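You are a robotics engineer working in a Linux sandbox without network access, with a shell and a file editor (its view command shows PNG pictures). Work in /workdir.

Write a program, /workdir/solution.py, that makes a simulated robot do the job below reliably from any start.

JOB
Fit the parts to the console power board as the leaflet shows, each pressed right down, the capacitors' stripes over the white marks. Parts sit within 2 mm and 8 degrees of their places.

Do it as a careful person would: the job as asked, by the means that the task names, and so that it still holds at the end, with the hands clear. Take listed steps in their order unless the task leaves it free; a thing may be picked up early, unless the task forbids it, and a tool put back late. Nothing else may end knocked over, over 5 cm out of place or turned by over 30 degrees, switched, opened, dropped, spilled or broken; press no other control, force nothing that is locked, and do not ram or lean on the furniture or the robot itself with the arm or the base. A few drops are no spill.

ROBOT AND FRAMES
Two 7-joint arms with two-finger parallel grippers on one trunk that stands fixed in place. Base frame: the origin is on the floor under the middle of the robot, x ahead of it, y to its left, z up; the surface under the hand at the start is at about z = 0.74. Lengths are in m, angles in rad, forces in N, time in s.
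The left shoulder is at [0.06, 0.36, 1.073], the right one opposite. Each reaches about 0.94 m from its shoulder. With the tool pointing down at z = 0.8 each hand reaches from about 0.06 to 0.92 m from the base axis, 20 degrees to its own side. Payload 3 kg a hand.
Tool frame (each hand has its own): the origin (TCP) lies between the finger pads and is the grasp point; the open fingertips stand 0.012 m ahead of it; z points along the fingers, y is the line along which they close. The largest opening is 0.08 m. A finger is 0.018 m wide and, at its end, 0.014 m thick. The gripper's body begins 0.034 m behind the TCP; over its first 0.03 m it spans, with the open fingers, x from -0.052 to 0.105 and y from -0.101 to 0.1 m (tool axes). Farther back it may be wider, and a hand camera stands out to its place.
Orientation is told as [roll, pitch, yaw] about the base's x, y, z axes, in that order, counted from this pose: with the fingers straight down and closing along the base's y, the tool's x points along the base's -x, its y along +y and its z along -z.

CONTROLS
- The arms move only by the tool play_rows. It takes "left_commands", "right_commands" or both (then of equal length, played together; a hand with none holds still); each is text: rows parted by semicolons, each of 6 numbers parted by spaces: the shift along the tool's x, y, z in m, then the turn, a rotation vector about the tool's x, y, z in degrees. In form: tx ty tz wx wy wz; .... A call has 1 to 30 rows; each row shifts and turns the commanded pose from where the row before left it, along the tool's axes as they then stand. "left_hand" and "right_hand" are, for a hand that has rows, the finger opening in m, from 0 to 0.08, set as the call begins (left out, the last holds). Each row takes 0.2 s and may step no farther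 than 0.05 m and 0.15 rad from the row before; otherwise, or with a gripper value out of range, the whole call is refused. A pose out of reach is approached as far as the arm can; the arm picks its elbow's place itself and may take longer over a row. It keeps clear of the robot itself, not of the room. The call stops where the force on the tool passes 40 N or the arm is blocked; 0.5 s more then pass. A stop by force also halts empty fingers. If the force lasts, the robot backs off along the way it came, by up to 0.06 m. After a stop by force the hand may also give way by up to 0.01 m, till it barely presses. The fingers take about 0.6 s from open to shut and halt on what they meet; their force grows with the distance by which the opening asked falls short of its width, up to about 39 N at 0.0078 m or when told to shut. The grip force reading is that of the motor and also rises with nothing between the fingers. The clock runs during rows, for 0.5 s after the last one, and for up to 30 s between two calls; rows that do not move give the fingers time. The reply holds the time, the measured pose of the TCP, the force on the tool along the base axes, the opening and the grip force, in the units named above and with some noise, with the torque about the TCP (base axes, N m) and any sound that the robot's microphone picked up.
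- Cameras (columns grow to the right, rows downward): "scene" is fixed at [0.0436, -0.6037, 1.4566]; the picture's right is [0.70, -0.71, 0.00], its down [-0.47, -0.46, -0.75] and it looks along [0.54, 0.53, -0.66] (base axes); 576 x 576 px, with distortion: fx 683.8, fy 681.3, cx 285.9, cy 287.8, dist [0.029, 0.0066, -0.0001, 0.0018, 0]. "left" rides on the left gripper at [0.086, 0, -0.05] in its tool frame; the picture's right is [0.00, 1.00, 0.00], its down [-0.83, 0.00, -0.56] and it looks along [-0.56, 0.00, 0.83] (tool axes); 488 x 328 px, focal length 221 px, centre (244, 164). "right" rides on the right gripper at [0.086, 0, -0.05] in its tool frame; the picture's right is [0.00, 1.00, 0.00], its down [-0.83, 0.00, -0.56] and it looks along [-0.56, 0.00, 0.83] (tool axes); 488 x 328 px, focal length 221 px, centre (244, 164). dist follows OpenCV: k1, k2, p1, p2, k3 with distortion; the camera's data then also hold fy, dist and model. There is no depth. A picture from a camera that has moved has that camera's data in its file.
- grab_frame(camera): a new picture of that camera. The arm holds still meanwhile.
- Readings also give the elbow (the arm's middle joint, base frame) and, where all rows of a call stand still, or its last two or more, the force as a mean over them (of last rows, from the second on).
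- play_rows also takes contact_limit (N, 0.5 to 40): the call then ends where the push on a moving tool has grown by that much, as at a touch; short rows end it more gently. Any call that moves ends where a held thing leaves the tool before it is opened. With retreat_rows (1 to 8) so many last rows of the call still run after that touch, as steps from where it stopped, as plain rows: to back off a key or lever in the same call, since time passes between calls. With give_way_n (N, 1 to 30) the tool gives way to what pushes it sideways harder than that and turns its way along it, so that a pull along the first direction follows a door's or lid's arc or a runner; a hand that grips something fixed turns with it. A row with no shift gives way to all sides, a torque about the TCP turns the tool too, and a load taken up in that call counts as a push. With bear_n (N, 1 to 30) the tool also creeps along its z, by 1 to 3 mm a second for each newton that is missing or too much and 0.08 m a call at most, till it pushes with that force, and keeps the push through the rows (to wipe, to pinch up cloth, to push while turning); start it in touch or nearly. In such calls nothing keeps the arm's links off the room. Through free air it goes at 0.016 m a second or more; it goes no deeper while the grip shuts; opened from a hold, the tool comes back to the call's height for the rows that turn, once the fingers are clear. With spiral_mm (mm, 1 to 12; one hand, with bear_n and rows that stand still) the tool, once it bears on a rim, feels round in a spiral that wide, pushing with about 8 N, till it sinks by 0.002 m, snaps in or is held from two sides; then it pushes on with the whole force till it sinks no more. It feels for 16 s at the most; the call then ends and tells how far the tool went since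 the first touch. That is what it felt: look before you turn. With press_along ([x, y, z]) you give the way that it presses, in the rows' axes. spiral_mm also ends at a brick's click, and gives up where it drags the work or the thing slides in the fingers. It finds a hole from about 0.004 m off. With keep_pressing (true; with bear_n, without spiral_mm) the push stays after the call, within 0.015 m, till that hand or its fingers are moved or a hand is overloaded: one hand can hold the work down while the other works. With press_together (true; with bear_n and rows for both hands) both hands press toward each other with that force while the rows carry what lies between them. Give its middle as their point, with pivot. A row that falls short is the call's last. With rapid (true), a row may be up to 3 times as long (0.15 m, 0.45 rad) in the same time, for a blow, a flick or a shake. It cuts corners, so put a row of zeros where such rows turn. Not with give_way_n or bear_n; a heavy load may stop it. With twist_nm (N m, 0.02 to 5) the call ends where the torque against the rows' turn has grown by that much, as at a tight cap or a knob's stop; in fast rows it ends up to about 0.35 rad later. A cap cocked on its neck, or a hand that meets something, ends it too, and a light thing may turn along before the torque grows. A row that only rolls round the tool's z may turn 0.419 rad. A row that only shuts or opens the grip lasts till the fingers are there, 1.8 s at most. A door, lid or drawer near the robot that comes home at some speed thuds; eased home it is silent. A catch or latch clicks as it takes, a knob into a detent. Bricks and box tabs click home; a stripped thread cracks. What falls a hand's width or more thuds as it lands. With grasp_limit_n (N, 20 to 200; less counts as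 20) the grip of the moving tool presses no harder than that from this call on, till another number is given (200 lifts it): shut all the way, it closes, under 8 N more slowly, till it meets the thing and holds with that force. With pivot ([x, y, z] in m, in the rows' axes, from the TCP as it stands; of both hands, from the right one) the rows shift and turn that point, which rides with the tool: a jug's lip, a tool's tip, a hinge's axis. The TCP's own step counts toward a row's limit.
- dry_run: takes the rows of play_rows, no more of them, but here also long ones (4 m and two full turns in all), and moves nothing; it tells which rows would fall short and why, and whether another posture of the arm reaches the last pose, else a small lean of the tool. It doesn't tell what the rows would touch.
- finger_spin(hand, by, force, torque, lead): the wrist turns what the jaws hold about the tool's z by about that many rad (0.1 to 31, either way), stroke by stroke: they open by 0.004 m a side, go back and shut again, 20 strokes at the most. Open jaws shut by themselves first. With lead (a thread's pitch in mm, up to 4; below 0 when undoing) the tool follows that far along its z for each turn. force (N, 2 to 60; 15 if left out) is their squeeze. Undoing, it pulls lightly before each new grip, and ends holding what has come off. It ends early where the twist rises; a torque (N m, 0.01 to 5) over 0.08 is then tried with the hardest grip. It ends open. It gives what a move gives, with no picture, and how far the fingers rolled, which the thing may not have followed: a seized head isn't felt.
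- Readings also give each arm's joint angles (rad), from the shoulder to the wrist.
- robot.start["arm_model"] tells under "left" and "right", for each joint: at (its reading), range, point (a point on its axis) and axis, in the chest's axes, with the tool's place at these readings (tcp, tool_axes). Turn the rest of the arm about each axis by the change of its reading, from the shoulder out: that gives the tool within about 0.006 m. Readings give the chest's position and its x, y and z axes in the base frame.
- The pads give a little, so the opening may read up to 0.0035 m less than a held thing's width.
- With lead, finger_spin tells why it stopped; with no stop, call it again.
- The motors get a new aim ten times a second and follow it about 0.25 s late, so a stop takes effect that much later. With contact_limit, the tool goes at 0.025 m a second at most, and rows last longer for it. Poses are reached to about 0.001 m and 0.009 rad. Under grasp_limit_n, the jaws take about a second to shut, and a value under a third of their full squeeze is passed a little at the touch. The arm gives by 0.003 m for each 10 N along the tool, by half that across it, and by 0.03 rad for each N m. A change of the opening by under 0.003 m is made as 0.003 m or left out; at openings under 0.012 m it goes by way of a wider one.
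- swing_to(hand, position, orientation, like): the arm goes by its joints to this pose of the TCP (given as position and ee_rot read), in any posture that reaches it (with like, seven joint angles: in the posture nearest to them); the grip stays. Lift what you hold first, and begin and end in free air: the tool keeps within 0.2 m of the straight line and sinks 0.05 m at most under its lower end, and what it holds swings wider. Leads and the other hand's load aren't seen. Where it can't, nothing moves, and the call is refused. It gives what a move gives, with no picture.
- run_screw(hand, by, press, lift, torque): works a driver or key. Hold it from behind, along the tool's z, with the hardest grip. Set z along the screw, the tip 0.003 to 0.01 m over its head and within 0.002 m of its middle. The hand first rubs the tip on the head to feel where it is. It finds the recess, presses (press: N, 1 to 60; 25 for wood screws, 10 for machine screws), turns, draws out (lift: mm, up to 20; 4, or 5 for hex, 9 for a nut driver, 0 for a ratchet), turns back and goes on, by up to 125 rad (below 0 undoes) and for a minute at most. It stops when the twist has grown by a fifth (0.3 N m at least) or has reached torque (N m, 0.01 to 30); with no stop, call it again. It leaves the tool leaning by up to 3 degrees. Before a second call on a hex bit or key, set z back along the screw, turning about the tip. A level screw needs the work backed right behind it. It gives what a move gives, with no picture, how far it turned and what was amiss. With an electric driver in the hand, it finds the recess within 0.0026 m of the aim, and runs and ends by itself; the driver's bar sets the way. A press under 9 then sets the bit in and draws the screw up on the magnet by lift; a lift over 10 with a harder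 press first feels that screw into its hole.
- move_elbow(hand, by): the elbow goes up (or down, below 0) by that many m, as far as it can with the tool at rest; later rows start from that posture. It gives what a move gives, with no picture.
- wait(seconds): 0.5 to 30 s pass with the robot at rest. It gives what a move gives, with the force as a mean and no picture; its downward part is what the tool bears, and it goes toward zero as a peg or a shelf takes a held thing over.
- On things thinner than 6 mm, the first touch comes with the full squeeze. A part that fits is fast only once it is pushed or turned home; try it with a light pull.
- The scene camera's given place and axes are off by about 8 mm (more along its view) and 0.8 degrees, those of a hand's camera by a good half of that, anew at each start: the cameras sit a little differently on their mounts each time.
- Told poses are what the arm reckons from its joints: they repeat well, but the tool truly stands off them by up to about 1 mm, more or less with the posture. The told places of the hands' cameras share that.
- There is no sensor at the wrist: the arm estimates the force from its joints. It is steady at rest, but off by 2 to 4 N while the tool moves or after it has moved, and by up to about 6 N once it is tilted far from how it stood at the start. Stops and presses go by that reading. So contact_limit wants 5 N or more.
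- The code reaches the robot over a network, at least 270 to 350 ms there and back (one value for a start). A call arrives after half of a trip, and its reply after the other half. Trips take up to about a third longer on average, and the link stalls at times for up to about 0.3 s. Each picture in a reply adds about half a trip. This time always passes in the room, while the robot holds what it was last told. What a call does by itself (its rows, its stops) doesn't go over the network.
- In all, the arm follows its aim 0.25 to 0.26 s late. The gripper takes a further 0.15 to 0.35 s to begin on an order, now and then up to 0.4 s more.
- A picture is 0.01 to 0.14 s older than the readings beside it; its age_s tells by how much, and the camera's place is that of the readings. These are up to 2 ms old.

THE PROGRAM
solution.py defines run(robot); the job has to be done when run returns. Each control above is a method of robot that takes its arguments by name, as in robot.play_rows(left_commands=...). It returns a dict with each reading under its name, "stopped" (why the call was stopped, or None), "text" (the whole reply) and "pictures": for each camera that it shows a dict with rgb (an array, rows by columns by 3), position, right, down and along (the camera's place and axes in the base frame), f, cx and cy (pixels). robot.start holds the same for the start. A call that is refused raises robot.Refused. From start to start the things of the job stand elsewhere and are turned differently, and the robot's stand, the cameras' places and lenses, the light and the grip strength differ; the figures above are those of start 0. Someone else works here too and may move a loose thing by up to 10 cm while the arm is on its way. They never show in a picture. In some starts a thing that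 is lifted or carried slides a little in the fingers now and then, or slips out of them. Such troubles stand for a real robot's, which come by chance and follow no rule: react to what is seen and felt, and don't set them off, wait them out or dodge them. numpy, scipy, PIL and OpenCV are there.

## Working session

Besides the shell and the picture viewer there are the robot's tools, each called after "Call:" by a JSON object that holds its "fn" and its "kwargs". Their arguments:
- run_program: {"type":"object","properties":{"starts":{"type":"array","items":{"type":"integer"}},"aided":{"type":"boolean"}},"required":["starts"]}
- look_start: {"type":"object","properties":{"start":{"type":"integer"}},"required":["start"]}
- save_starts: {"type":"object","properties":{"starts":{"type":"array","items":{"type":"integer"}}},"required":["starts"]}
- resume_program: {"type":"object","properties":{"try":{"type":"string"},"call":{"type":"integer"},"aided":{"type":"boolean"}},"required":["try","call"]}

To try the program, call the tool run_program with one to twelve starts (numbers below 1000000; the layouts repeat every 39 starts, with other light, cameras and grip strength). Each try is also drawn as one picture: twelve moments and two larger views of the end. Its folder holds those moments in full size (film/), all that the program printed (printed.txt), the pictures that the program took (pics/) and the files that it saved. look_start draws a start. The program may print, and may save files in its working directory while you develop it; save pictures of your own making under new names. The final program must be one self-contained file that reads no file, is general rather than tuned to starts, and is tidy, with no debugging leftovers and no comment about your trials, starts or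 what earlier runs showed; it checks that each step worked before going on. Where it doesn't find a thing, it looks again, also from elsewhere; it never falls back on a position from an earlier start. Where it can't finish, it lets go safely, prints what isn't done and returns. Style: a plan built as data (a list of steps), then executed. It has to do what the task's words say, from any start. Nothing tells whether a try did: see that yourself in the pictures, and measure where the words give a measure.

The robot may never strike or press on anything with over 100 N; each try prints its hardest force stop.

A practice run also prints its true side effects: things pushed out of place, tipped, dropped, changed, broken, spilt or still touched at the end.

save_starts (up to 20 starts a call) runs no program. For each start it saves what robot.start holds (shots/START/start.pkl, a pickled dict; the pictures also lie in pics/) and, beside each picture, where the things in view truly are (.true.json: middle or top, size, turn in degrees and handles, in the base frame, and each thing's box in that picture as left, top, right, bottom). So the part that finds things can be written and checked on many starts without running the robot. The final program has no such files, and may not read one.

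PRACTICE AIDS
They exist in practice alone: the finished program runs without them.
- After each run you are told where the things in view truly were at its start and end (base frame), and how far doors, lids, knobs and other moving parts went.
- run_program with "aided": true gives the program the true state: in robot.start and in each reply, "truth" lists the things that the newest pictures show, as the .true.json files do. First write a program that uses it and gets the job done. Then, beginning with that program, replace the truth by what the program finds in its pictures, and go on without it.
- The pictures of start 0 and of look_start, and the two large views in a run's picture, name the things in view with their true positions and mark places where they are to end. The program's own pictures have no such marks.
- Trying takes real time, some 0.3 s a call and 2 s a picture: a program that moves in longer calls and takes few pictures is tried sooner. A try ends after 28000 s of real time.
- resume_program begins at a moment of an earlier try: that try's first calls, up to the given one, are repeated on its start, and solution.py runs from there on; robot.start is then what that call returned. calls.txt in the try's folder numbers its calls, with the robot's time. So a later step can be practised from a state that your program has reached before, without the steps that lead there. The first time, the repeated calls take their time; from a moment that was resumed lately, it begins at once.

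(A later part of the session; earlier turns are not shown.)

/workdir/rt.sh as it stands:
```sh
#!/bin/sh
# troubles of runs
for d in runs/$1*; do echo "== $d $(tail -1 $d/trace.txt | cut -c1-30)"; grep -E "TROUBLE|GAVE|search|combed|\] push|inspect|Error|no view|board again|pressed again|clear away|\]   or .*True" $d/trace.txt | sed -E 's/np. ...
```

Call:
{"fn": "run_program", "kwargs": {"starts": [220,221,222,223,224,225,226,227,228,229,230,231], "aided": true}}

```text
start 220: the program ran to its end; ended at 1582 s after 823 calls; force stops 0; side effects: none; picture: runs/046_start220/film.png
truly, at the start (base frame, m): mains connector middle [0.454, 0.205, 0.757], turned 41.0 degrees; disc varistor middle [0.515, 0.18, 0.763], turned -90.0 degrees; film capacitor middle [0.644, -0.321, 0.753], turned -179.0 degrees; copper choke middle [0.627, 0.274, 0.758], turned -73.0 degrees; bridge rectifier middle [0.515, -0.2, 0.763], turned 90.0 degrees; large capacitor middle [0.618, 0.157, 0.759], turned 35.0 degrees; large capacitor middle [0.578, -0.354, 0.759], turned -158.0 degrees; transistor heat sink middle [0.699, 0.13, 0.756], turned 89.0 degrees; transformer middle [0.443, -0.3, 0.765], turned 100.0 degrees; small capacitor middle [0.655, 0.18, 0.766], turned 90.0 degrees; small capacitor middle [0.682, -0.204, 0.756], turned 167.0 degrees; small capacitor middle [0.509, 0.007, 0.756], turned -79.0 degrees; output connector middle [0.426, -0.235, 0.755], turned 123.0 degrees; green job tray middle [0.575, -0.04, 0.767], turned -90.0 degrees; console power board middle [0.615, -0.04, 0.757], turned -90.0 degrees
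truly, at the end (base frame, m): mains connector middle [0.58, 0.055, 0.771], turned -91.0 degrees; disc varistor middle [0.617, 0.048, 0.773], turned -91.0 degrees; film capacitor middle [0.653, 0.046, 0.772], turned 89.0 degrees; copper choke middle [0.651, 0.002, 0.775], turned -91.0 degrees; bridge rectifier middle [0.615, 0.002, 0.772], turned -91.0 degrees; large capacitor middle [0.579, -0.025, 0.78], turned -91.0 degrees; large capacitor middle [0.579, 0.013, 0.781], turned -91.0 degrees; transistor heat sink middle [0.657, -0.054, 0.779], turned -91.0 degrees; transformer middle [0.608, -0.067, 0.777], turned -91.0 degrees; small capacitor middle [0.613, -0.109, 0.775], turned -91.0 degrees; small capacitor middle [0.58, -0.109, 0.775], turned -91.0 degrees; small capacitor middle [0.647, -0.11, 0.775], turned -91.0 degrees; output connector middle [0.613, -0.141, 0.769], turned -91.0 degrees; white parts box inner wall middle [0.522, -0.749, 0.741], turned to 0.0 degrees (shut 90.0, open 0.0); white parts box wall top middle [0.522, -0.775, 0.741], turned to -0.0 degrees (shut 90.0, open 0.0); white parts box front wall middle [0.522, -0.801, 0.741], turned to -0.0 degrees (shut 90.0, open 0.0)
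truly, parts that move: white parts box inner wall turns from 90 (shut) to 0 (open) degrees: 0 at the start, 0 to 0 on the way, 0 at the end; white parts box wall top turns from 90 (shut) to 0 (open) degrees: -0 at the start, -0 to -0 on the way, -0 at the end; white parts box front wall turns from 90 (shut) to 0 (open) degrees: -0 at the start, -0 to -0 on the way, -0 at the end

start 221: the program ran to its end; ended at 1508 s after 812 calls; force stops 0; side effects: none; picture: runs/046_start221/film.png
truly, at the start (base frame, m): mains connector middle [0.507, 0.167, 0.757], turned -53.0 degrees; disc varistor middle [0.565, 0.23, 0.763], turned -90.0 degrees; film capacitor middle [0.758, -0.273, 0.753], turned 25.0 degrees; copper choke middle [0.744, 0.195, 0.758], turned -22.0 degrees; bridge rectifier middle [0.565, -0.15, 0.763], turned 90.0 degrees; large capacitor middle [0.599, 0.25, 0.759], turned -169.0 degrees; large capacitor middle [0.609, -0.212, 0.759], turned 0.0 degrees; transistor heat sink middle [0.63, 0.329, 0.756], turned -106.0 degrees; transformer middle [0.501, -0.264, 0.765], turned 139.0 degrees; small capacitor middle [0.685, 0.25, 0.756], turned -86.0 degrees; small capacitor middle [0.699, -0.188, 0.756], turned -120.0 degrees; small capacitor middle [0.521, 0.086, 0.756], turned -41.0 degrees; output connector middle [0.719, -0.246, 0.755], turned 167.0 degrees; green job tray middle [0.625, 0.01, 0.767], turned -90.0 degrees; console power board middle [0.665, 0.01, 0.757], turned -90.0 degrees
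truly, at the end (base frame, m): mains connector middle [0.631, 0.106, 0.771], turned -90.0 degrees; disc varistor middle [0.669, 0.1, 0.772], turned -90.0 degrees; film capacitor middle [0.705, 0.098, 0.772], turned -90.0 degrees; copper choke middle [0.703, 0.054, 0.775], turned -90.0 degrees; bridge rectifier middle [0.667, 0.054, 0.772], turned -90.0 degrees; large capacitor middle [0.632, 0.064, 0.781], turned -90.0 degrees; large capacitor middle [0.631, 0.026, 0.781], turned -90.0 degrees; transistor heat sink middle [0.71, -0.002, 0.779], turned -90.0 degrees; transformer middle [0.662, -0.016, 0.777], turned -90.0 degrees; small capacitor middle [0.668, -0.058, 0.775], turned -90.0 degrees; small capacitor middle [0.701, -0.058, 0.775], turned -90.0 degrees; small capacitor middle [0.634, -0.058, 0.775], turned -90.0 degrees; output connector middle [0.668, -0.09, 0.77], turned -90.0 degrees; white parts box inner wall middle [0.572, -0.699, 0.741], turned to 0.0 degrees (shut 90.0, open 0.0); white parts box wall top middle [0.572, -0.725, 0.741], turned to -0.0 degrees (shut 90.0, open 0.0); white parts box right front ear middle [0.463, -0.748, 0.741], turned to -0.0 degrees (shut 90.0, open 0.0)
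truly, parts that move: white parts box inner wall turns from 90 (shut) to 0 (open) degrees: 0 at the start, 0 to 0 on the way, 0 at the end; white parts box left front ear turns from 90 (shut) to 0 (open) degrees: -0 at the start, -0 to -0 on the way, -0 at the end; white parts box wall top turns from 90 (shut) to 0 (open) degrees: -0 at the start, -0 to -0 on the way, -0 at the end; white parts box right front ear turns from 90 (shut) to 0 (open) degrees: -0 at the start, -0 to -0 on the way, -0 at the end

start 222: the program ran to its end; ended at 1560 s after 813 calls; force stops 0; side effects: none; picture: runs/046_start222/film.png
truly, at the start (base frame, m): mains connector middle [0.381, 0.185, 0.757], turned -163.0 degrees; disc varistor middle [0.365, 0.13, 0.763], turned -90.0 degrees; film capacitor middle [0.505, -0.282, 0.753], turned -179.0 degrees; copper choke middle [0.344, -0.045, 0.758], turned -109.0 degrees; bridge rectifier middle [0.365, -0.25, 0.763], turned 90.0 degrees; large capacitor middle [0.455, 0.237, 0.759], turned -46.0 degrees; large capacitor middle [0.461, -0.284, 0.759], turned -88.0 degrees; transistor heat sink middle [0.29, 0.088, 0.756], turned -134.0 degrees; transformer middle [0.541, -0.374, 0.765], turned 126.0 degrees; small capacitor middle [0.543, 0.234, 0.756], turned -85.0 degrees; small capacitor middle [0.551, -0.259, 0.756], turned -113.0 degrees; small capacitor middle [0.413, 0.049, 0.757], turned -111.0 degrees; output connector middle [0.259, -0.184, 0.75], turned 168.0 degrees; leaflet middle [0.68, -0.09, 0.873], turned -90.0 degrees; console power board middle [0.465, -0.09, 0.757], turned -90.0 degrees; green job tray middle [0.425, -0.09, 0.767], turned -90.0 degrees
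truly, at the end (base frame, m): mains connector middle [0.431, 0.006, 0.771], turned -91.0 degrees; disc varistor middle [0.469, -0.001, 0.773], turned -91.0 degrees; film capacitor middle [0.505, -0.003, 0.772], turned 89.0 degrees; copper choke middle [0.502, -0.047, 0.775], turned -91.0 degrees; bridge rectifier middle [0.466, -0.046, 0.772], turned -91.0 degrees; large capacitor middle [0.43, -0.036, 0.781], turned -91.0 degrees; large capacitor middle [0.43, -0.074, 0.781], turned -91.0 degrees; transistor heat sink middle [0.507, -0.103, 0.779], turned -91.0 degrees; transformer middle [0.459, -0.116, 0.777], turned -91.0 degrees; small capacitor middle [0.465, -0.158, 0.775], turned -91.0 degrees; small capacitor middle [0.498, -0.159, 0.775], turned -91.0 degrees; small capacitor middle [0.431, -0.158, 0.775], turned -91.0 degrees; output connector middle [0.464, -0.19, 0.77], turned -91.0 degrees; leaflet middle [0.68, -0.09, 0.873], turned -90.0 degrees; console power board middle [0.464, -0.09, 0.757], turned -91.0 degrees

start 223: the program ran to its end; ended at 1828 s after 852 calls; force stops 0; side effects: none; picture: runs/046_start223/film.png
truly, at the start (base frame, m): mains connector middle [0.55, 0.228, 0.757], turned 174.0 degrees; disc varistor middle [0.365, 0.23, 0.763], turned -90.0 degrees; film capacitor middle [0.505, -0.21, 0.763], turned 0.0 degrees; copper choke middle [0.33, -0.036, 0.758], turned 150.0 degrees; bridge rectifier middle [0.365, -0.15, 0.763], turned 90.0 degrees; large capacitor middle [0.418, 0.301, 0.759], turned 70.0 degrees; large capacitor middle [0.347, -0.237, 0.759], turned 40.0 degrees; transistor heat sink middle [0.343, 0.142, 0.756], turned 56.0 degrees; transformer middle [0.304, -0.123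, 0.765], turned -161.0 degrees; small capacitor middle [0.596, 0.257, 0.748], turned -29.0 degrees; small capacitor middle [0.513, -0.183, 0.756], turned -20.0 degrees; small capacitor middle [0.32, 0.207, 0.756], turned -56.0 degrees; output connector middle [0.325, -0.183, 0.755], turned 64.0 degrees; leaflet middle [0.68, 0.01, 0.873], turned -90.0 degrees; console power board middle [0.465, 0.01, 0.757], turned -90.0 degrees; green job tray middle [0.425, 0.01, 0.767], turned -90.0 degrees
truly, at the end (base frame, m): mains connector middle [0.431, 0.106, 0.771], turned -90.0 degrees; disc varistor middle [0.469, 0.1, 0.773], turned -90.0 degrees; film capacitor middle [0.505, 0.098, 0.772], turned -90.0 degrees; copper choke middle [0.503, 0.054, 0.775], turned -90.0 degrees; bridge rectifier middle [0.467, 0.054, 0.772], turned -90.0 degrees; large capacitor middle [0.418, 0.302, 0.759], turned 73.0 degrees; large capacitor middle [0.348, -0.236, 0.759], turned 51.0 degrees; transistor heat sink middle [0.343, 0.142, 0.756], turned 56.0 degrees; transformer middle [0.461, -0.016, 0.776], turned -90.0 degrees; small capacitor middle [0.596, 0.257, 0.748], turned -29.0 degrees; small capacitor middle [0.502, -0.058, 0.775], turned -90.0 degrees; small capacitor middle [0.468, -0.058, 0.775], turned -90.0 degrees; output connector middle [0.468, -0.09, 0.77], turned -90.0 degrees; white parts box inner wall middle [0.372, -0.7, 0.741], turned to 0.0 degrees (shut 90.0, open 0.0); white parts box left front ear middle [0.481, -0.748, 0.741], turned to -0.0 degrees (shut 90.0, open 0.0); white parts box wall top middle [0.372, -0.725, 0.741], turned to -0.0 degrees (shut 90.0, open 0.0)
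truly, parts that move: door lever turns from 0 (shut) to 40 (open) degrees: -0 at the start, -0 to -0 on the way, -0 at the end; white parts box inner wall turns from 90 (shut) to 0 (open) degrees: 0 at the start, 0 to 0 on the way, 0 at the end; white parts box left front ear turns from 90 (shut) to 0 (open) degrees: -0 at the start, -0 to -0 on the way, -0 at the end; white parts box wall top turns from 90 (shut) to 0 (open) degrees: -0 at the start, -0 to -0 on the way, -0 at the end
Stopped, as the small capacitor did not go into C6. Not fitted: C6, Q1, C2, C3.

start 224: the program ran to its end; ended at 1390 s after 699 calls; force stops 0; side effects: none; picture: runs/046_start224/film.png
truly, at the start (base frame, m): mains connector middle [0.337, 0.109, 0.757], turned -62.0 degrees; disc varistor middle [0.365, 0.23, 0.763], turned -90.0 degrees; film capacitor middle [0.507, -0.284, 0.753], turned -139.0 degrees; copper choke middle [0.438, 0.276, 0.758], turned -122.0 degrees; bridge rectifier middle [0.365, -0.15, 0.763], turned 90.0 degrees; large capacitor middle [0.393, 0.261, 0.759], turned 11.0 degrees; large capacitor middle [0.451, -0.292, 0.759], turned -51.0 degrees; transistor heat sink middle [0.338, -0.035, 0.756], turned 44.0 degrees; transformer middle [0.47, -0.193, 0.766], turned 13.0 degrees; small capacitor middle [0.514, 0.266, 0.756], turned 90.0 degrees; small capacitor middle [0.562, -0.172, 0.756], turned 10.0 degrees; small capacitor middle [0.349, 0.069, 0.756], turned -59.0 degrees; output connector middle [0.574, -0.246, 0.755], turned -9.0 degrees; leaflet middle [0.68, 0.01, 0.873], turned -90.0 degrees; console power board middle [0.465, 0.01, 0.757], turned -90.0 degrees; green job tray middle [0.425, 0.01, 0.767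], turned -90.0 degrees
truly, at the end (base frame, m): mains connector middle [0.431, 0.106, 0.771], turned -90.0 degrees; disc varistor middle [0.469, 0.1, 0.773], turned -90.0 degrees; film capacitor middle [0.505, 0.098, 0.772], turned -90.0 degrees; copper choke middle [0.503, 0.054, 0.775], turned -90.0 degrees; bridge rectifier middle [0.467, 0.054, 0.772], turned -90.0 degrees; large capacitor middle [0.431, 0.027, 0.781], turned -90.0 degrees; large capacitor middle [0.431, 0.064, 0.781], turned -90.0 degrees; transformer middle [0.461, -0.016, 0.777], turned -90.0 degrees; small capacitor middle [0.433, -0.058, 0.775], turned -90.0 degrees; white parts box inner wall middle [0.372, -0.7, 0.741], turned to 0.0 degrees (shut 90.0, open 0.0); white parts box left front ear middle [0.481, -0.748, 0.741], turned to -0.0 degrees (shut 90.0, open 0.0); white parts box wall top middle [0.372, -0.725, 0.741], turned to -0.0 degrees (shut 90.0, open 0.0); white parts box front wall middle [0.372, -0.751, 0.741], turned to -0.0 degrees (shut 90.0, open 0.0)
truly, parts that move: white parts box inner wall turns from 90 (shut) to 0 (open) degrees: 0 at the start, 0 to 0 on the way, 0 at the end; white parts box left front ear turns from 90 (shut) to 0 (open) degrees: -0 at the start, -0 to -0 on the way, -0 at the end; white parts box wall top turns from 90 (shut) to 0 (open) degrees: -0 at the start, -0 to -0 on the way, -0 at the end; white parts box front wall turns from 90 (shut) to 0 (open) degrees: -0 at the start, -0 to -0 on the way, -0 at the end

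start 225: the program ran to its end; ended at 1439 s after 721 calls; force stops 0; side effects: none; picture: runs/046_start225/film.png
truly, at the start (base frame, m): mains connector middle [0.549, 0.261, 0.751], turned 134.0 degrees; disc varistor middle [0.415, 0.13, 0.763], turned -90.0 degrees; film capacitor middle [0.594, -0.298, 0.753], turned 142.0 degrees; copper choke middle [0.387, -0.196, 0.758], turned 85.0 degrees; bridge rectifier middle [0.415, -0.25, 0.763], turned 90.0 degrees; large capacitor middle [0.441, 0.135, 0.759], turned 137.0 degrees; large capacitor middle [0.514, -0.396, 0.759], turned -86.0 degrees; transistor heat sink middle [0.388, -0.052, 0.756], turned 73.0 degrees; transformer middle [0.555, -0.447, 0.755], turned 161.0 degrees; small capacitor middle [0.539, 0.106, 0.756], turned 90.0 degrees; small capacitor middle [0.555, -0.25, 0.766], turned -90.0 degrees; small capacitor middle [0.399, -0.003, 0.756], turned -34.0 degrees; output connector middle [0.517, -0.254, 0.755], turned 9.0 degrees; console power board middle [0.515, -0.09, 0.757], turned -90.0 degrees; green job tray middle [0.475, -0.09, 0.767], turned -90.0 degrees; leaflet middle [0.73, -0.09, 0.873], turned -90.0 degrees
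truly, at the end (base frame, m): mains connector middle [0.48, 0.006, 0.771], turned -90.0 degrees; disc varistor middle [0.518, 0.0, 0.773], turned 90.0 degrees; film capacitor middle [0.554, -0.002, 0.772], turned 90.0 degrees; copper choke middle [0.552, -0.046, 0.775], turned -90.0 degrees; bridge rectifier middle [0.516, -0.046, 0.772], turned -90.0 degrees; large capacitor middle [0.481, -0.074, 0.781], turned -90.0 degrees; large capacitor middle [0.48, -0.036, 0.781], turned -90.0 degrees; transistor heat sink middle [0.559, -0.102, 0.779], turned -90.0 degrees; transformer middle [0.511, -0.116, 0.777], turned -90.0 degrees; small capacitor middle [0.483, -0.158, 0.775], turned -90.0 degrees; small capacitor middle [0.517, -0.158, 0.775], turned -90.0 degrees; small capacitor middle [0.55, -0.158, 0.775], turned -90.0 degrees; output connector middle [0.517, -0.19, 0.769], turned -90.0 degrees; console power board middle [0.515, -0.09, 0.757], turned -90.0 degrees; white parts box inner wall middle [0.422, -0.8, 0.741], turned to 0.0 degrees (shut 90.0, open 0.0)
truly, parts that move: white parts box inner wall turns from 90 (shut) to 0 (open) degrees: 0 at the start, 0 to 0 on the way, 0 at the end

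start 226: the program ran to its end; ended at 1510 s after 758 calls; force stops 0; side effects: none; picture: runs/046_start226/film.png
truly, at the start (base frame, m): mains connector middle [0.583, 0.265, 0.749], turned 100.0 degrees; disc varistor middle [0.465, 0.13, 0.763], turned -90.0 degrees; film capacitor middle [0.605, -0.339, 0.753], turned 57.0 degrees; copper choke middle [0.634, 0.069, 0.758], turned -7.0 degrees; bridge rectifier middle [0.465, -0.25, 0.763], turned 90.0 degrees; large capacitor middle [0.419, 0.143, 0.759], turned 15.0 degrees; large capacitor middle [0.47, -0.373, 0.759], turned -22.0 degrees; transistor heat sink middle [0.415, -0.158, 0.756], turned 137.0 degrees; transformer middle [0.528, -0.4, 0.765], turned -107.0 degrees; small capacitor middle [0.556, 0.151, 0.756], turned 27.0 degrees; small capacitor middle [0.602, -0.279, 0.756], turned -28.0 degrees; small capacitor middle [0.38, -0.001, 0.756], turned -14.0 degrees; output connector middle [0.447, 0.005, 0.755], turned -56.0 degrees; leaflet middle [0.78, -0.09, 0.873], turned -90.0 degrees; console power board middle [0.565, -0.09, 0.757], turned -90.0 degrees; green job tray middle [0.525, -0.09, 0.767], turned -90.0 degrees
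truly, at the end (base frame, m): mains connector middle [0.531, 0.006, 0.771], turned -90.0 degrees; disc varistor middle [0.569, 0.0, 0.772], turned -90.0 degrees; film capacitor middle [0.605, -0.002, 0.772], turned -90.0 degrees; copper choke middle [0.603, -0.046, 0.775], turned -90.0 degrees; bridge rectifier middle [0.567, -0.046, 0.772], turned -90.0 degrees; large capacitor middle [0.531, -0.036, 0.781], turned -90.0 degrees; large capacitor middle [0.531, -0.074, 0.781], turned -90.0 degrees; transistor heat sink middle [0.609, -0.102, 0.779], turned -90.0 degrees; transformer middle [0.561, -0.116, 0.777], turned -90.0 degrees; small capacitor middle [0.533, -0.158, 0.775], turned -90.0 degrees; small capacitor middle [0.601, -0.158, 0.775], turned -90.0 degrees; small capacitor middle [0.567, -0.158, 0.775], turned -90.0 degrees; output connector middle [0.567, -0.19, 0.769], turned -90.0 degrees; white parts box inner wall middle [0.472, -0.799, 0.741], turned to 0.0 degrees (shut 90.0, open 0.0); console power board middle [0.565, -0.09, 0.757], turned -90.0 degrees
truly, parts that move: white parts box inner wall turns from 90 (shut) to 0 (open) degrees: 0 at the start, 0 to 0 on the way, 0 at the end; door lever turns from 0 (shut) to 40 (open) degrees: -0 at the start, -0 to -0 on the way, -0 at the end

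start 227: the program ran to its end; ended at 1427 s after 755 calls; force stops 0; side effects: none; picture: runs/046_start227/film.png
truly, at the start (base frame, m): mains connector middle [0.399, 0.029, 0.757], turned -23.0 degrees; disc varistor middle [0.465, 0.23, 0.763], turned -90.0 degrees; film capacitor middle [0.61, -0.292, 0.753], turned -155.0 degrees; copper choke middle [0.417, 0.108, 0.758], turned 166.0 degrees; bridge rectifier middle [0.465, -0.15, 0.763], turned 90.0 degrees; large capacitor middle [0.55, 0.202, 0.759], turned -87.0 degrees; large capacitor middle [0.487, -0.176, 0.759], turned 178.0 degrees; transistor heat sink middle [0.46, 0.331, 0.756], turned -70.0 degrees; transformer middle [0.41, -0.106, 0.765], turned 67.0 degrees; small capacitor middle [0.605, 0.23, 0.766], turned 90.0 degrees; small capacitor middle [0.582, -0.154, 0.757], turned 180.0 degrees; small capacitor middle [0.457, 0.114, 0.756], turned -107.0 degrees; output connector middle [0.507, -0.249, 0.755], turned 50.0 degrees; leaflet middle [0.78, 0.01, 0.873], turned -90.0 degrees; console power board middle [0.565, 0.01, 0.757], turned -90.0 degrees; green job tray middle [0.525, 0.01, 0.767], turned -90.0 degrees
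truly, at the end (base frame, m): mains connector middle [0.53, 0.106, 0.77], turned -90.0 degrees; disc varistor middle [0.568, 0.1, 0.772], turned -90.0 degrees; film capacitor middle [0.604, 0.098, 0.772], turned -90.0 degrees; copper choke middle [0.603, 0.054, 0.775], turned -90.0 degrees; bridge rectifier middle [0.567, 0.054, 0.772], turned -90.0 degrees; large capacitor middle [0.53, 0.064, 0.781], turned -90.0 degrees; large capacitor middle [0.531, 0.026, 0.781], turned -90.0 degrees; transistor heat sink middle [0.609, -0.002, 0.778], turned -90.0 degrees; transformer middle [0.561, -0.016, 0.777], turned -90.0 degrees; small capacitor middle [0.566, -0.058, 0.775], turned -90.0 degrees; small capacitor middle [0.533, -0.058, 0.775], turned -90.0 degrees; small capacitor middle [0.601, -0.058, 0.775], turned -90.0 degrees; output connector middle [0.566, -0.09, 0.77], turned -90.0 degrees; white parts box inner wall middle [0.472, -0.699, 0.741], turned to 0.0 degrees (shut 90.0, open 0.0); white parts box wall top middle [0.472, -0.725, 0.741], turned to -0.0 degrees (shut 90.0, open 0.0); white parts box front wall middle [0.472, -0.751, 0.741], turned to -0.0 degrees (shut 90.0, open 0.0)
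truly, parts that move: white parts box inner wall turns from 90 (shut) to 0 (open) degrees: 0 at the start, 0 to 0 on the way, 0 at the end; white parts box left front ear turns from 90 (shut) to 0 (open) degrees: -0 at the start, -0 to -0 on the way, -0 at the end; white parts box wall top turns from 90 (shut) to 0 (open) degrees: -0 at the start, -0 to -0 on the way, -0 at the end; white parts box front wall turns from 90 (shut) to 0 (open) degrees: -0 at the start, -0 to -0 on the way, -0 at the end

start 228: the program ran to its end; ended at 1280 s after 661 calls; force stops 0; side effects: none; picture: runs/046_start228/film.png
truly, at the start (base frame, m): mains connector middle [0.352, 0.118, 0.757], turned 132.0 degrees; disc varistor middle [0.415, 0.23, 0.763], turned -90.0 degrees; film capacitor middle [0.535, -0.278, 0.753], turned 3.0 degrees; copper choke middle [0.385, -0.065, 0.758], turned 131.0 degrees; bridge rectifier middle [0.415, -0.15, 0.763], turned 90.0 degrees; large capacitor middle [0.499, 0.195, 0.759], turned -105.0 degrees; large capacitor middle [0.465, -0.186, 0.76], turned -97.0 degrees; transistor heat sink middle [0.328, 0.232, 0.756], turned -145.0 degrees; transformer middle [0.628, -0.272, 0.762], turned 36.0 degrees; small capacitor middle [0.579, 0.245, 0.756], turned 1.0 degrees; small capacitor middle [0.555, -0.15, 0.766], turned -90.0 degrees; small capacitor middle [0.38, 0.184, 0.756], turned 14.0 degrees; output connector middle [0.454, -0.305, 0.755], turned -72.0 degrees; leaflet middle [0.732, -0.006, 0.873], turned -89.0 degrees; console power board middle [0.515, 0.01, 0.757], turned -90.0 degrees; green job tray middle [0.475, 0.01, 0.767], turned -90.0 degrees
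truly, at the end (base frame, m): mains connector middle [0.481, 0.106, 0.771], turned -90.0 degrees; disc varistor middle [0.519, 0.1, 0.772], turned -90.0 degrees; film capacitor middle [0.555, 0.098, 0.772], turned -90.0 degrees; copper choke middle [0.553, 0.054, 0.775], turned -90.0 degrees; bridge rectifier middle [0.517, 0.054, 0.772], turned -90.0 degrees; large capacitor middle [0.481, 0.026, 0.781], turned -90.0 degrees; large capacitor middle [0.481, 0.064, 0.781], turned -90.0 degrees; transistor heat sink middle [0.559, -0.002, 0.779], turned -90.0 degrees; transformer middle [0.511, -0.016, 0.777], turned -90.0 degrees; small capacitor middle [0.483, -0.058, 0.775], turned -90.0 degrees; small capacitor middle [0.517, -0.058, 0.775], turned -90.0 degrees; small capacitor middle [0.552, -0.058, 0.775], turned -90.0 degrees; output connector middle [0.517, -0.09, 0.77], turned -90.0 degrees; white parts box inner wall middle [0.422, -0.7, 0.741], turned to 0.0 degrees (shut 90.0, open 0.0); white parts box wall top middle [0.422, -0.725, 0.741], turned to -0.0 degrees (shut 90.0, open 0.0); white parts box left front ear middle [0.531, -0.748, 0.741], turned to -0.0 degrees (shut 90.0, open 0.0)
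truly, parts that move: white parts box inner wall turns from 90 (shut) to 0 (open) degrees: 0 at the start, 0 to 0 on the way, 0 at the end; white parts box wall top turns from 90 (shut) to 0 (open) degrees: -0 at the start, -0 to -0 on the way, -0 at the end; white parts box left front ear turns from 90 (shut) to 0 (open) degrees: -0 at the start, -0 to -0 on the way, -0 at the end

start 229: the program ran to its end; ended at 2071 s after 1025 calls; force stops 0; side effects: power small2 on the floor; picture: runs/046_start229/film.png
truly, at the start (base frame, m): mains connector middle [0.425, 0.112, 0.757], turned 27.0 degrees; disc varistor middle [0.465, 0.23, 0.763], turned -90.0 degrees; film capacitor middle [0.619, -0.242, 0.753], turned 24.0 degrees; copper choke middle [0.649, 0.204, 0.758], turned 20.0 degrees; bridge rectifier middle [0.465, -0.15, 0.763], turned 90.0 degrees; large capacitor middle [0.5, 0.2, 0.759], turned -112.0 degrees; large capacitor middle [0.543, -0.291, 0.759], turned -108.0 degrees; transistor heat sink middle [0.603, 0.333, 0.756], turned -138.0 degrees; transformer middle [0.457, -0.082, 0.765], turned -139.0 degrees; small capacitor middle [0.584, 0.231, 0.756], turned 180.0 degrees; small capacitor middle [0.637, -0.134, 0.756], turned 61.0 degrees; small capacitor middle [0.438, 0.185, 0.756], turned 147.0 degrees; output connector middle [0.412, -0.254, 0.755], turned 168.0 degrees; console power board middle [0.565, 0.01, 0.757], turned -90.0 degrees; leaflet middle [0.78, 0.01, 0.873], turned -90.0 degrees; green job tray middle [0.525, 0.01, 0.767], turned -90.0 degrees
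truly, at the end (base frame, m): mains connector middle [0.531, 0.106, 0.77], turned -90.0 degrees; disc varistor middle [0.569, 0.1, 0.772], turned -90.0 degrees; film capacitor middle [0.605, 0.099, 0.772], turned -90.0 degrees; copper choke middle [0.603, 0.055, 0.775], turned -90.0 degrees; bridge rectifier middle [0.567, 0.054, 0.772], turned -90.0 degrees; large capacitor middle [0.5, 0.2, 0.759], turned -112.0 degrees; large capacitor middle [0.543, -0.291, 0.759], turned -108.0 degrees; transistor heat sink middle [0.603, 0.333, 0.756], turned -138.0 degrees; transformer middle [0.561, -0.016, 0.777], turned -90.0 degrees; small capacitor middle [0.601, -0.057, 0.775], turned -90.0 degrees; small capacitor middle [0.567, -0.058, 0.775], turned -90.0 degrees; output connector middle [0.567, -0.09, 0.769], turned -90.0 degrees; white parts box inner wall middle [0.472, -0.699, 0.741], turned to 0.0 degrees (shut 90.0, open 0.0); white parts box wall top middle [0.472, -0.725, 0.741], turned to -0.0 degrees (shut 90.0, open 0.0); white parts box front wall middle [0.472, -0.751, 0.741], turned to -0.0 degrees (shut 90.0, open 0.0); white parts box left front ear middle [0.581, -0.748, 0.741], turned to -0.0 degrees (shut 90.0, open 0.0)
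truly, parts that move: white parts box inner wall turns from 90 (shut) to 0 (open) degrees: 0 at the start, 0 to 0 on the way, 0 at the end; white parts box wall top turns from 90 (shut) to 0 (open) degrees: -0 at the start, -0 to -0 on the way, -0 at the end; white parts box front wall turns from 90 (shut) to 0 (open) degrees: -0 at the start, -0 to -0 on the way, -0 at the end; white parts box left front ear turns from 90 (shut) to 0 (open) degrees: -0 at the start, -0 to -0 on the way, -0 at the end
Stopped, as the small capacitor did not go into C6. Not fitted: C6, Q1, C2, C3.

start 230: the program ran to its end; ended at 1371 s after 697 calls; force stops 0; side effects: none; picture: runs/046_start230/film.png
truly, at the start (base frame, m): mains connector middle [0.533, 0.212, 0.757], turned -59.0 degrees; disc varistor middle [0.365, 0.13, 0.763], turned -90.0 degrees; film capacitor middle [0.505, -0.288, 0.756], turned 153.0 degrees; copper choke middle [0.375, 0.17, 0.758], turned -99.0 degrees; bridge rectifier middle [0.365, -0.25, 0.763], turned 90.0 degrees; large capacitor middle [0.415, 0.239, 0.759], turned -135.0 degrees; large capacitor middle [0.469, -0.316, 0.759], turned -16.0 degrees; transistor heat sink middle [0.362, -0.04, 0.756], turned -11.0 degrees; transformer middle [0.533, -0.38, 0.765], turned 68.0 degrees; small capacitor middle [0.528, 0.153, 0.756], turned -81.0 degrees; small capacitor middle [0.505, -0.25, 0.766], turned -90.0 degrees; small capacitor middle [0.354, 0.091, 0.756], turned -90.0 degrees; output connector middle [0.347, -0.19, 0.755], turned 94.0 degrees; leaflet middle [0.68, -0.09, 0.873], turned -90.0 degrees; console power board middle [0.465, -0.09, 0.757], turned -90.0 degrees; green job tray middle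 [0.425, -0.09, 0.767], turned -90.0 degrees
truly, at the end (base frame, m): mains connector middle [0.43, 0.006, 0.771], turned -90.0 degrees; disc varistor middle [0.468, -0.001, 0.772], turned -90.0 degrees; film capacitor middle [0.504, -0.003, 0.772], turned -90.0 degrees; copper choke middle [0.503, -0.047, 0.775], turned -90.0 degrees; bridge rectifier middle [0.467, -0.047, 0.772], turned -90.0 degrees; large capacitor middle [0.43, -0.037, 0.781], turned -90.0 degrees; large capacitor middle [0.431, -0.075, 0.781], turned -90.0 degrees; transistor heat sink middle [0.509, -0.103, 0.779], turned -90.0 degrees; transformer middle [0.461, -0.117, 0.777], turned -90.0 degrees; small capacitor middle [0.5, -0.159, 0.775], turned -90.0 degrees; small capacitor middle [0.467, -0.159, 0.775], turned -90.0 degrees; small capacitor middle [0.432, -0.159, 0.775], turned -90.0 degrees; output connector middle [0.467, -0.191, 0.77], turned -90.0 degrees; leaflet middle [0.68, -0.09, 0.873], turned -90.0 degrees; console power board middle [0.465, -0.091, 0.757], turned -90.0 degrees

start 231: the program ran to its end; ended at 1261 s after 644 calls; force stops 0; side effects: none; picture: runs/046_start231/film.png
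truly, at the start (base frame, m): mains connector middle [0.381, 0.232, 0.757], turned 167.0 degrees; disc varistor middle [0.465, 0.18, 0.763], turned -90.0 degrees; film capacitor middle [0.624, -0.351, 0.753], turned 96.0 degrees; copper choke middle [0.448, 0.047, 0.758], turned 124.0 degrees; bridge rectifier middle [0.465, -0.2, 0.763], turned 90.0 degrees; large capacitor middle [0.535, 0.18, 0.771], turned -90.0 degrees; large capacitor middle [0.52, -0.332, 0.759], turned -68.0 degrees; transistor heat sink middle [0.548, 0.263, 0.756], turned 179.0 degrees; transformer middle [0.43, -0.326, 0.765], turned 121.0 degrees; small capacitor middle [0.583, 0.188, 0.757], turned 180.0 degrees; small capacitor middle [0.605, -0.2, 0.766], turned -90.0 degrees; small capacitor middle [0.453, -0.017, 0.756], turned -35.0 degrees; output connector middle [0.404, -0.115, 0.755], turned -171.0 degrees; console power board middle [0.565, -0.04, 0.757], turned -90.0 degrees; green job tray middle [0.525, -0.04, 0.767], turned -90.0 degrees; leaflet middle [0.78, -0.04, 0.873], turned -90.0 degrees
truly, at the end (base frame, m): mains connector middle [0.531, 0.054, 0.771], turned -90.0 degrees; disc varistor middle [0.569, 0.049, 0.772], turned -90.0 degrees; film capacitor middle [0.605, 0.047, 0.772], turned 90.0 degrees; copper choke middle [0.603, 0.003, 0.775], turned -90.0 degrees; bridge rectifier middle [0.567, 0.002, 0.772], turned -90.0 degrees; large capacitor middle [0.531, 0.012, 0.781], turned -90.0 degrees; large capacitor middle [0.531, -0.026, 0.781], turned -90.0 degrees; transistor heat sink middle [0.61, -0.053, 0.779], turned -90.0 degrees; transformer middle [0.561, -0.067, 0.777], turned -90.0 degrees; small capacitor middle [0.533, -0.109, 0.775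], turned -90.0 degrees; small capacitor middle [0.567, -0.109, 0.775], turned -90.0 degrees; small capacitor middle [0.601, -0.109, 0.775], turned -90.0 degrees; output connector middle [0.567, -0.141, 0.769], turned -90.0 degrees; white parts box inner wall middle [0.472, -0.75, 0.741], turned to 0.0 degrees (shut 90.0, open 0.0); white parts box wall top middle [0.472, -0.775, 0.741], turned to -0.0 degrees (shut 90.0, open 0.0); white parts box front wall middle [0.472, -0.801, 0.741], turned to -0.0 degrees (shut 90.0, open 0.0)
truly, parts that move: white parts box inner wall turns from 90 (shut) to 0 (open) degrees: 0 at the start, 0 to 0 on the way, 0 at the end; white parts box wall top turns from 90 (shut) to 0 (open) degrees: -0 at the start, -0 to -0 on the way, -0 at the end; white parts box front wall turns from 90 (shut) to 0 (open) degrees: -0 at the start, -0 to -0 on the way, -0 at the end
```

```bash
cd /workdir; export OMP_NUM_THREADS=1 OPENBLAS_NUM_THREADS=1; ./rt.sh 046_start223 170 60; echo; ./rt.sh 046_start229 170 60; grep -c FITTED runs/046_start224/trace.txt
```

```text
== runs/046_start223 [852 1828s cpu338] end
[98] TROUBLE the part sits otherwise in the fingers than was planned 
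[249] TROUBLE the part is not where it was 
[462] search table small capacitor
[504] combed [(([482.49, 102.02, 773.08]), 62, (0.15)), (([480.35, 66.41, 773.6 ]), 62, (0.14)), (([484.57, 8.38, 776.08]), 52, (0.14)), (([429.46, -31.9 , 774.23]), 69, 
[504] clear away small capacitor [442.56 -77.7 773.81]
[514] TROUBLE the part is not where it was 
[514] search round small capacitor [442.56 -77.7 748.1 ]
[523] combed [(([468.41, 10.33, 773.66]), 19, (0.1)), (([493. , -40.57, 774.2 ]), 104, (0.3)), (([495.52, -86.42, 775. ]), 39, (0.1))]
[529] push right [-0.46 35. 0. ] ((0.0), ([ 0., -0., 0.])) 0.0 True
[546] TROUBLE the part is not where it was 
[546] search round small capacitor [488.21 5.47 748.1 ]
[558] combed [(([480.48, 99.81, 778.2 ]), 79, (0.18)), (([498.89, -26.81, 774.86]), 81, (0.2)), (([432.59, -70.75, 772.26]), 124, (0.28)), (([514.05, -71.05, 771.84]), 53
[558] clear away small capacitor [432.59 -70.75 772.26]
[567] TROUBLE the part is not where it was 
[567] search round small capacitor [432.59 -70.75 748.1 ]
[576] combed [(([448.9 , 8.65, 771.23]), 35, (0.15)), (([487.58, -42.69, 774.11]), 127, (0.33)), (([448.72, -45.02, 770.4 ]), 76, (0.21)), (([491.4 , -46.94, 775.35]), 93
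[582] push right [19.88 -2.17 0. ] ((45.0), ([ 0.19, -0.19, 0. ])) 0.0 True
[604] TROUBLE the part is not where it was 
[604] search round small capacitor [520.97 -37.85 748.1 ]
[619] combed [(([449.01, 54.12, 784.77]), 60, (0.16)), (([504.28, -29.62, 773.58]), 71, (0.16)), (([511.77, -68.6 , 775.3 ]), 36, (0.11))]
[626] TROUBLE the part is not where it was 
[626] search round small capacitor [504.28 -29.62 748.1 ]
[641] combed [(([479.09, 54.42, 775.06]), 42, (0.1)), (([491.58, -31.12, 773.45]), 71, (0.18)), (([493.07, -78. , 775.55]), 70, (0.2))]
[651] push right [ 6.4 -18.95 0. ] ((90.0), ([-0. , -0.21, 0. ])) 0.0 True
[668] push right [ 6.5 49.58 0. ] ((105), ([ 0.05, -0.2 , 0. ])) 0.0 True
[690] TROUBLE the part is not where it was 
[690] search round small capacitor [487.96 18.19 748.1 ]
[701] combed [(([425.14, -9.38, 775.59]), 53, (0.12)), (([428.3 , -25.18, 776.22]), 57, (0.13))]
[701] clear away small capacitor [428.3 -25.18 776.22]
[711] TROUBLE the part is not where it was 
[711] search round small capacitor [428.3 -25.18 748.1 ]
[721] combed [(([493.94, -77.07, 776.25]), 116, (0.33))]
[728] TROUBLE the part is not where it was 
[728] search round small capacitor [493.94 -77.07 748.1 ]
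[744] combed [(([482.46, -58.9 , 782.11]), 49, (0.15))]
[756] TROUBLE the part is not where it was 
[756] search round small capacitor [482.46 -58.9 748.1 ]
[776] combed [(([518.66, 32.83, 771.39]), 119, (0.27)), (([421.61, -76.91, 774.42]), 100, (0.22)), (([518.29, -67.86, 772.3 ]), 108, (0.25)), (([511.98, -82.28, 773.9 ]),
[782] TROUBLE the part is not where it was 
[782] search round small capacitor [518.66 32.83 748.1 ]
[794] combed [(([487.66, -35.94, 774.34]), 35, (0.09))]
[802] push right [ 7.62 49.42 0. ] ((105), ([ 0.05, -0.2 , 0. ])) 0.0 True
[823] TROUBLE the part is not where it was 
[823] search round small capacitor [492.08 21.83 748.1 ]
[834] combed [(([486.99, 92.99, 772.72]), 56, (0.15)), (([425.96, -9.28, 775.88]), 41, (0.1))]
[841] TROUBLE the part is not where it was 
[841] search round small capacitor [486.99 92.99 748.1 ]
[850] combed [(([432.25, 0.08, 772.58]), 86, (0.18))]
[852] GAVE UP the small capacitor did not go into C6

== runs/046_start229 [1025 2071s cpu369] end
[154] TROUBLE the part has slid in the fingers 
[154] inspect [ 0. -60. 120.] 4
[187] TROUBLE the part has moved 
[194] TROUBLE the part is not where it was 
[426] TROUBLE the part slipped out of the left hand 
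[426] search round small capacitor [450.35 48.84 747.86]
[499] or 5.8 (True, ((2e-15), ([-0., -0., 0.])), (0), (0))
[499] push left [ -0.19 -20. 0. ] ((-90), ([ 0., -0., 0.])) 0.0 False
[517] TROUBLE the part has moved 
[591] push left [-10.98 -16.72 0. ] ((-33), ([ 0., -0., 0.])) 0.08 False
[666] TROUBLE no clear way for the right hand 
[666] inspect [185. 40. 120.] 5
[692] TROUBLE no clear way for the right hand 
[692] inspect [185. 40. 120.] 5
[718] TROUBLE no clear way for the right hand 
[718] inspect [185. 40. 120.] 5
[744] TROUBLE no clear way for the right hand 
[746] TROUBLE the part slipped out of the right hand 
[746] search round small capacitor [ 452.15 -137.14 747.86]
[765] combed []
[765] search table small capacitor
[808] combed [(([581.41, 103.99, 772.94]), 77, (0.18)), (([554.33, 74.89, 777.11]), 52, (0.11)), (([580.99, 9.03, 773.12]), 58, (0.15)), (([523.7 , -26.43, 778. ]), 43, (
[818] TROUBLE the part is not where it was 
[818] search round small capacitor [581.41 103.99 747.86]
[828] combed [(([570.39, 74.34, 771.02]), 47, (0.12)), (([570.43, 74.32, 770.93]), 47, (0.11))]
[834] TROUBLE the part is not where it was 
[834] search round small capacitor [570.39 74.34 747.86]
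[843] combed [(([509.12, 47.79, 770.7 ]), 113, (0.26)), (([607.24, -18.27, 774.04]), 67, (0.15))]
[851] TROUBLE the part is not where it was 
[851] search round small capacitor [509.12 47.79 747.86]
[871] combed [(([514.01, -20.38, 772.96]), 55, (0.12))]
[871] clear away small capacitor [514.01 -20.38 772.96]
[879] TROUBLE the part is not where it was 
[879] search round small capacitor [514.01 -20.38 747.86]
[889] combed [(([572.25, 12.41, 773.09]), 48, (0.16)), (([579.36, -74.85, 776.89]), 104, (0.26))]
[895] TROUBLE the part is not where it was 
[895] search round small capacitor [579.36 -74.85 747.86]
[914] combed [(([523.11, -37.1 , 771.49]), 154, (0.34)), (([592.8 , -33.19, 775.76]), 76, (0.21)), (([615.31, -44.6 , 777.38]), 75, (0.18)), (([523.66, -40.59, 772.96]), 
[914] clear away small capacitor [523.11 -37.1 771.49]
[920] TROUBLE the part is not where it was 
[920] search round small capacitor [523.11 -37.1 747.86]
[929] combed [(([552.08, 8.98, 784.01]), 53, (0.13)), (([569.96, 9.87, 771.98]), 33, (0.17)), (([535.99, -40.51, 773.23]), 61, (0.15)), (([587.45, -37.83, 776.74]), 149, 
[935] push right [ 7.58 34.17 0. ] ((0.0), ([ 0., -0., 0.])) 0.0 True
[955] TROUBLE the part is not where it was 
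[955] search round small capacitor [593.7 4.01 747.86]
[967] combed [(([592.54, -27.81, 777.26]), 75, (0.19)), (([523.98, -75.86, 771.46]), 110, (0.24)), (([592.02, -29.4 , 775.61]), 112, (0.3))]
[976] push right [11.36 48.69 0. ] ((105), ([ 0.05, -0.2 , 0. ])) 0.0 True
[996] TROUBLE the part is not where it was 
[996] search round small capacitor [592.48 19.08 747.86]
[1007] combed [(([551.78, 74.43, 774.33]), 61, (0.15)), (([580.26, 67.02, 776.51]), 61, (0.18)), (([524.61, -7.95, 774.6 ]), 50, (0.12)), (([584.58, -38.06, 771.84]), 48,
[1014] TROUBLE the part is not where it was 
[1014] search round small capacitor [551.78 74.43 747.86]
[1023] combed [(([601.86, -18.82, 777.07]), 65, (0.14))]
[1025] GAVE UP the small capacitor did not go into C6
13
```

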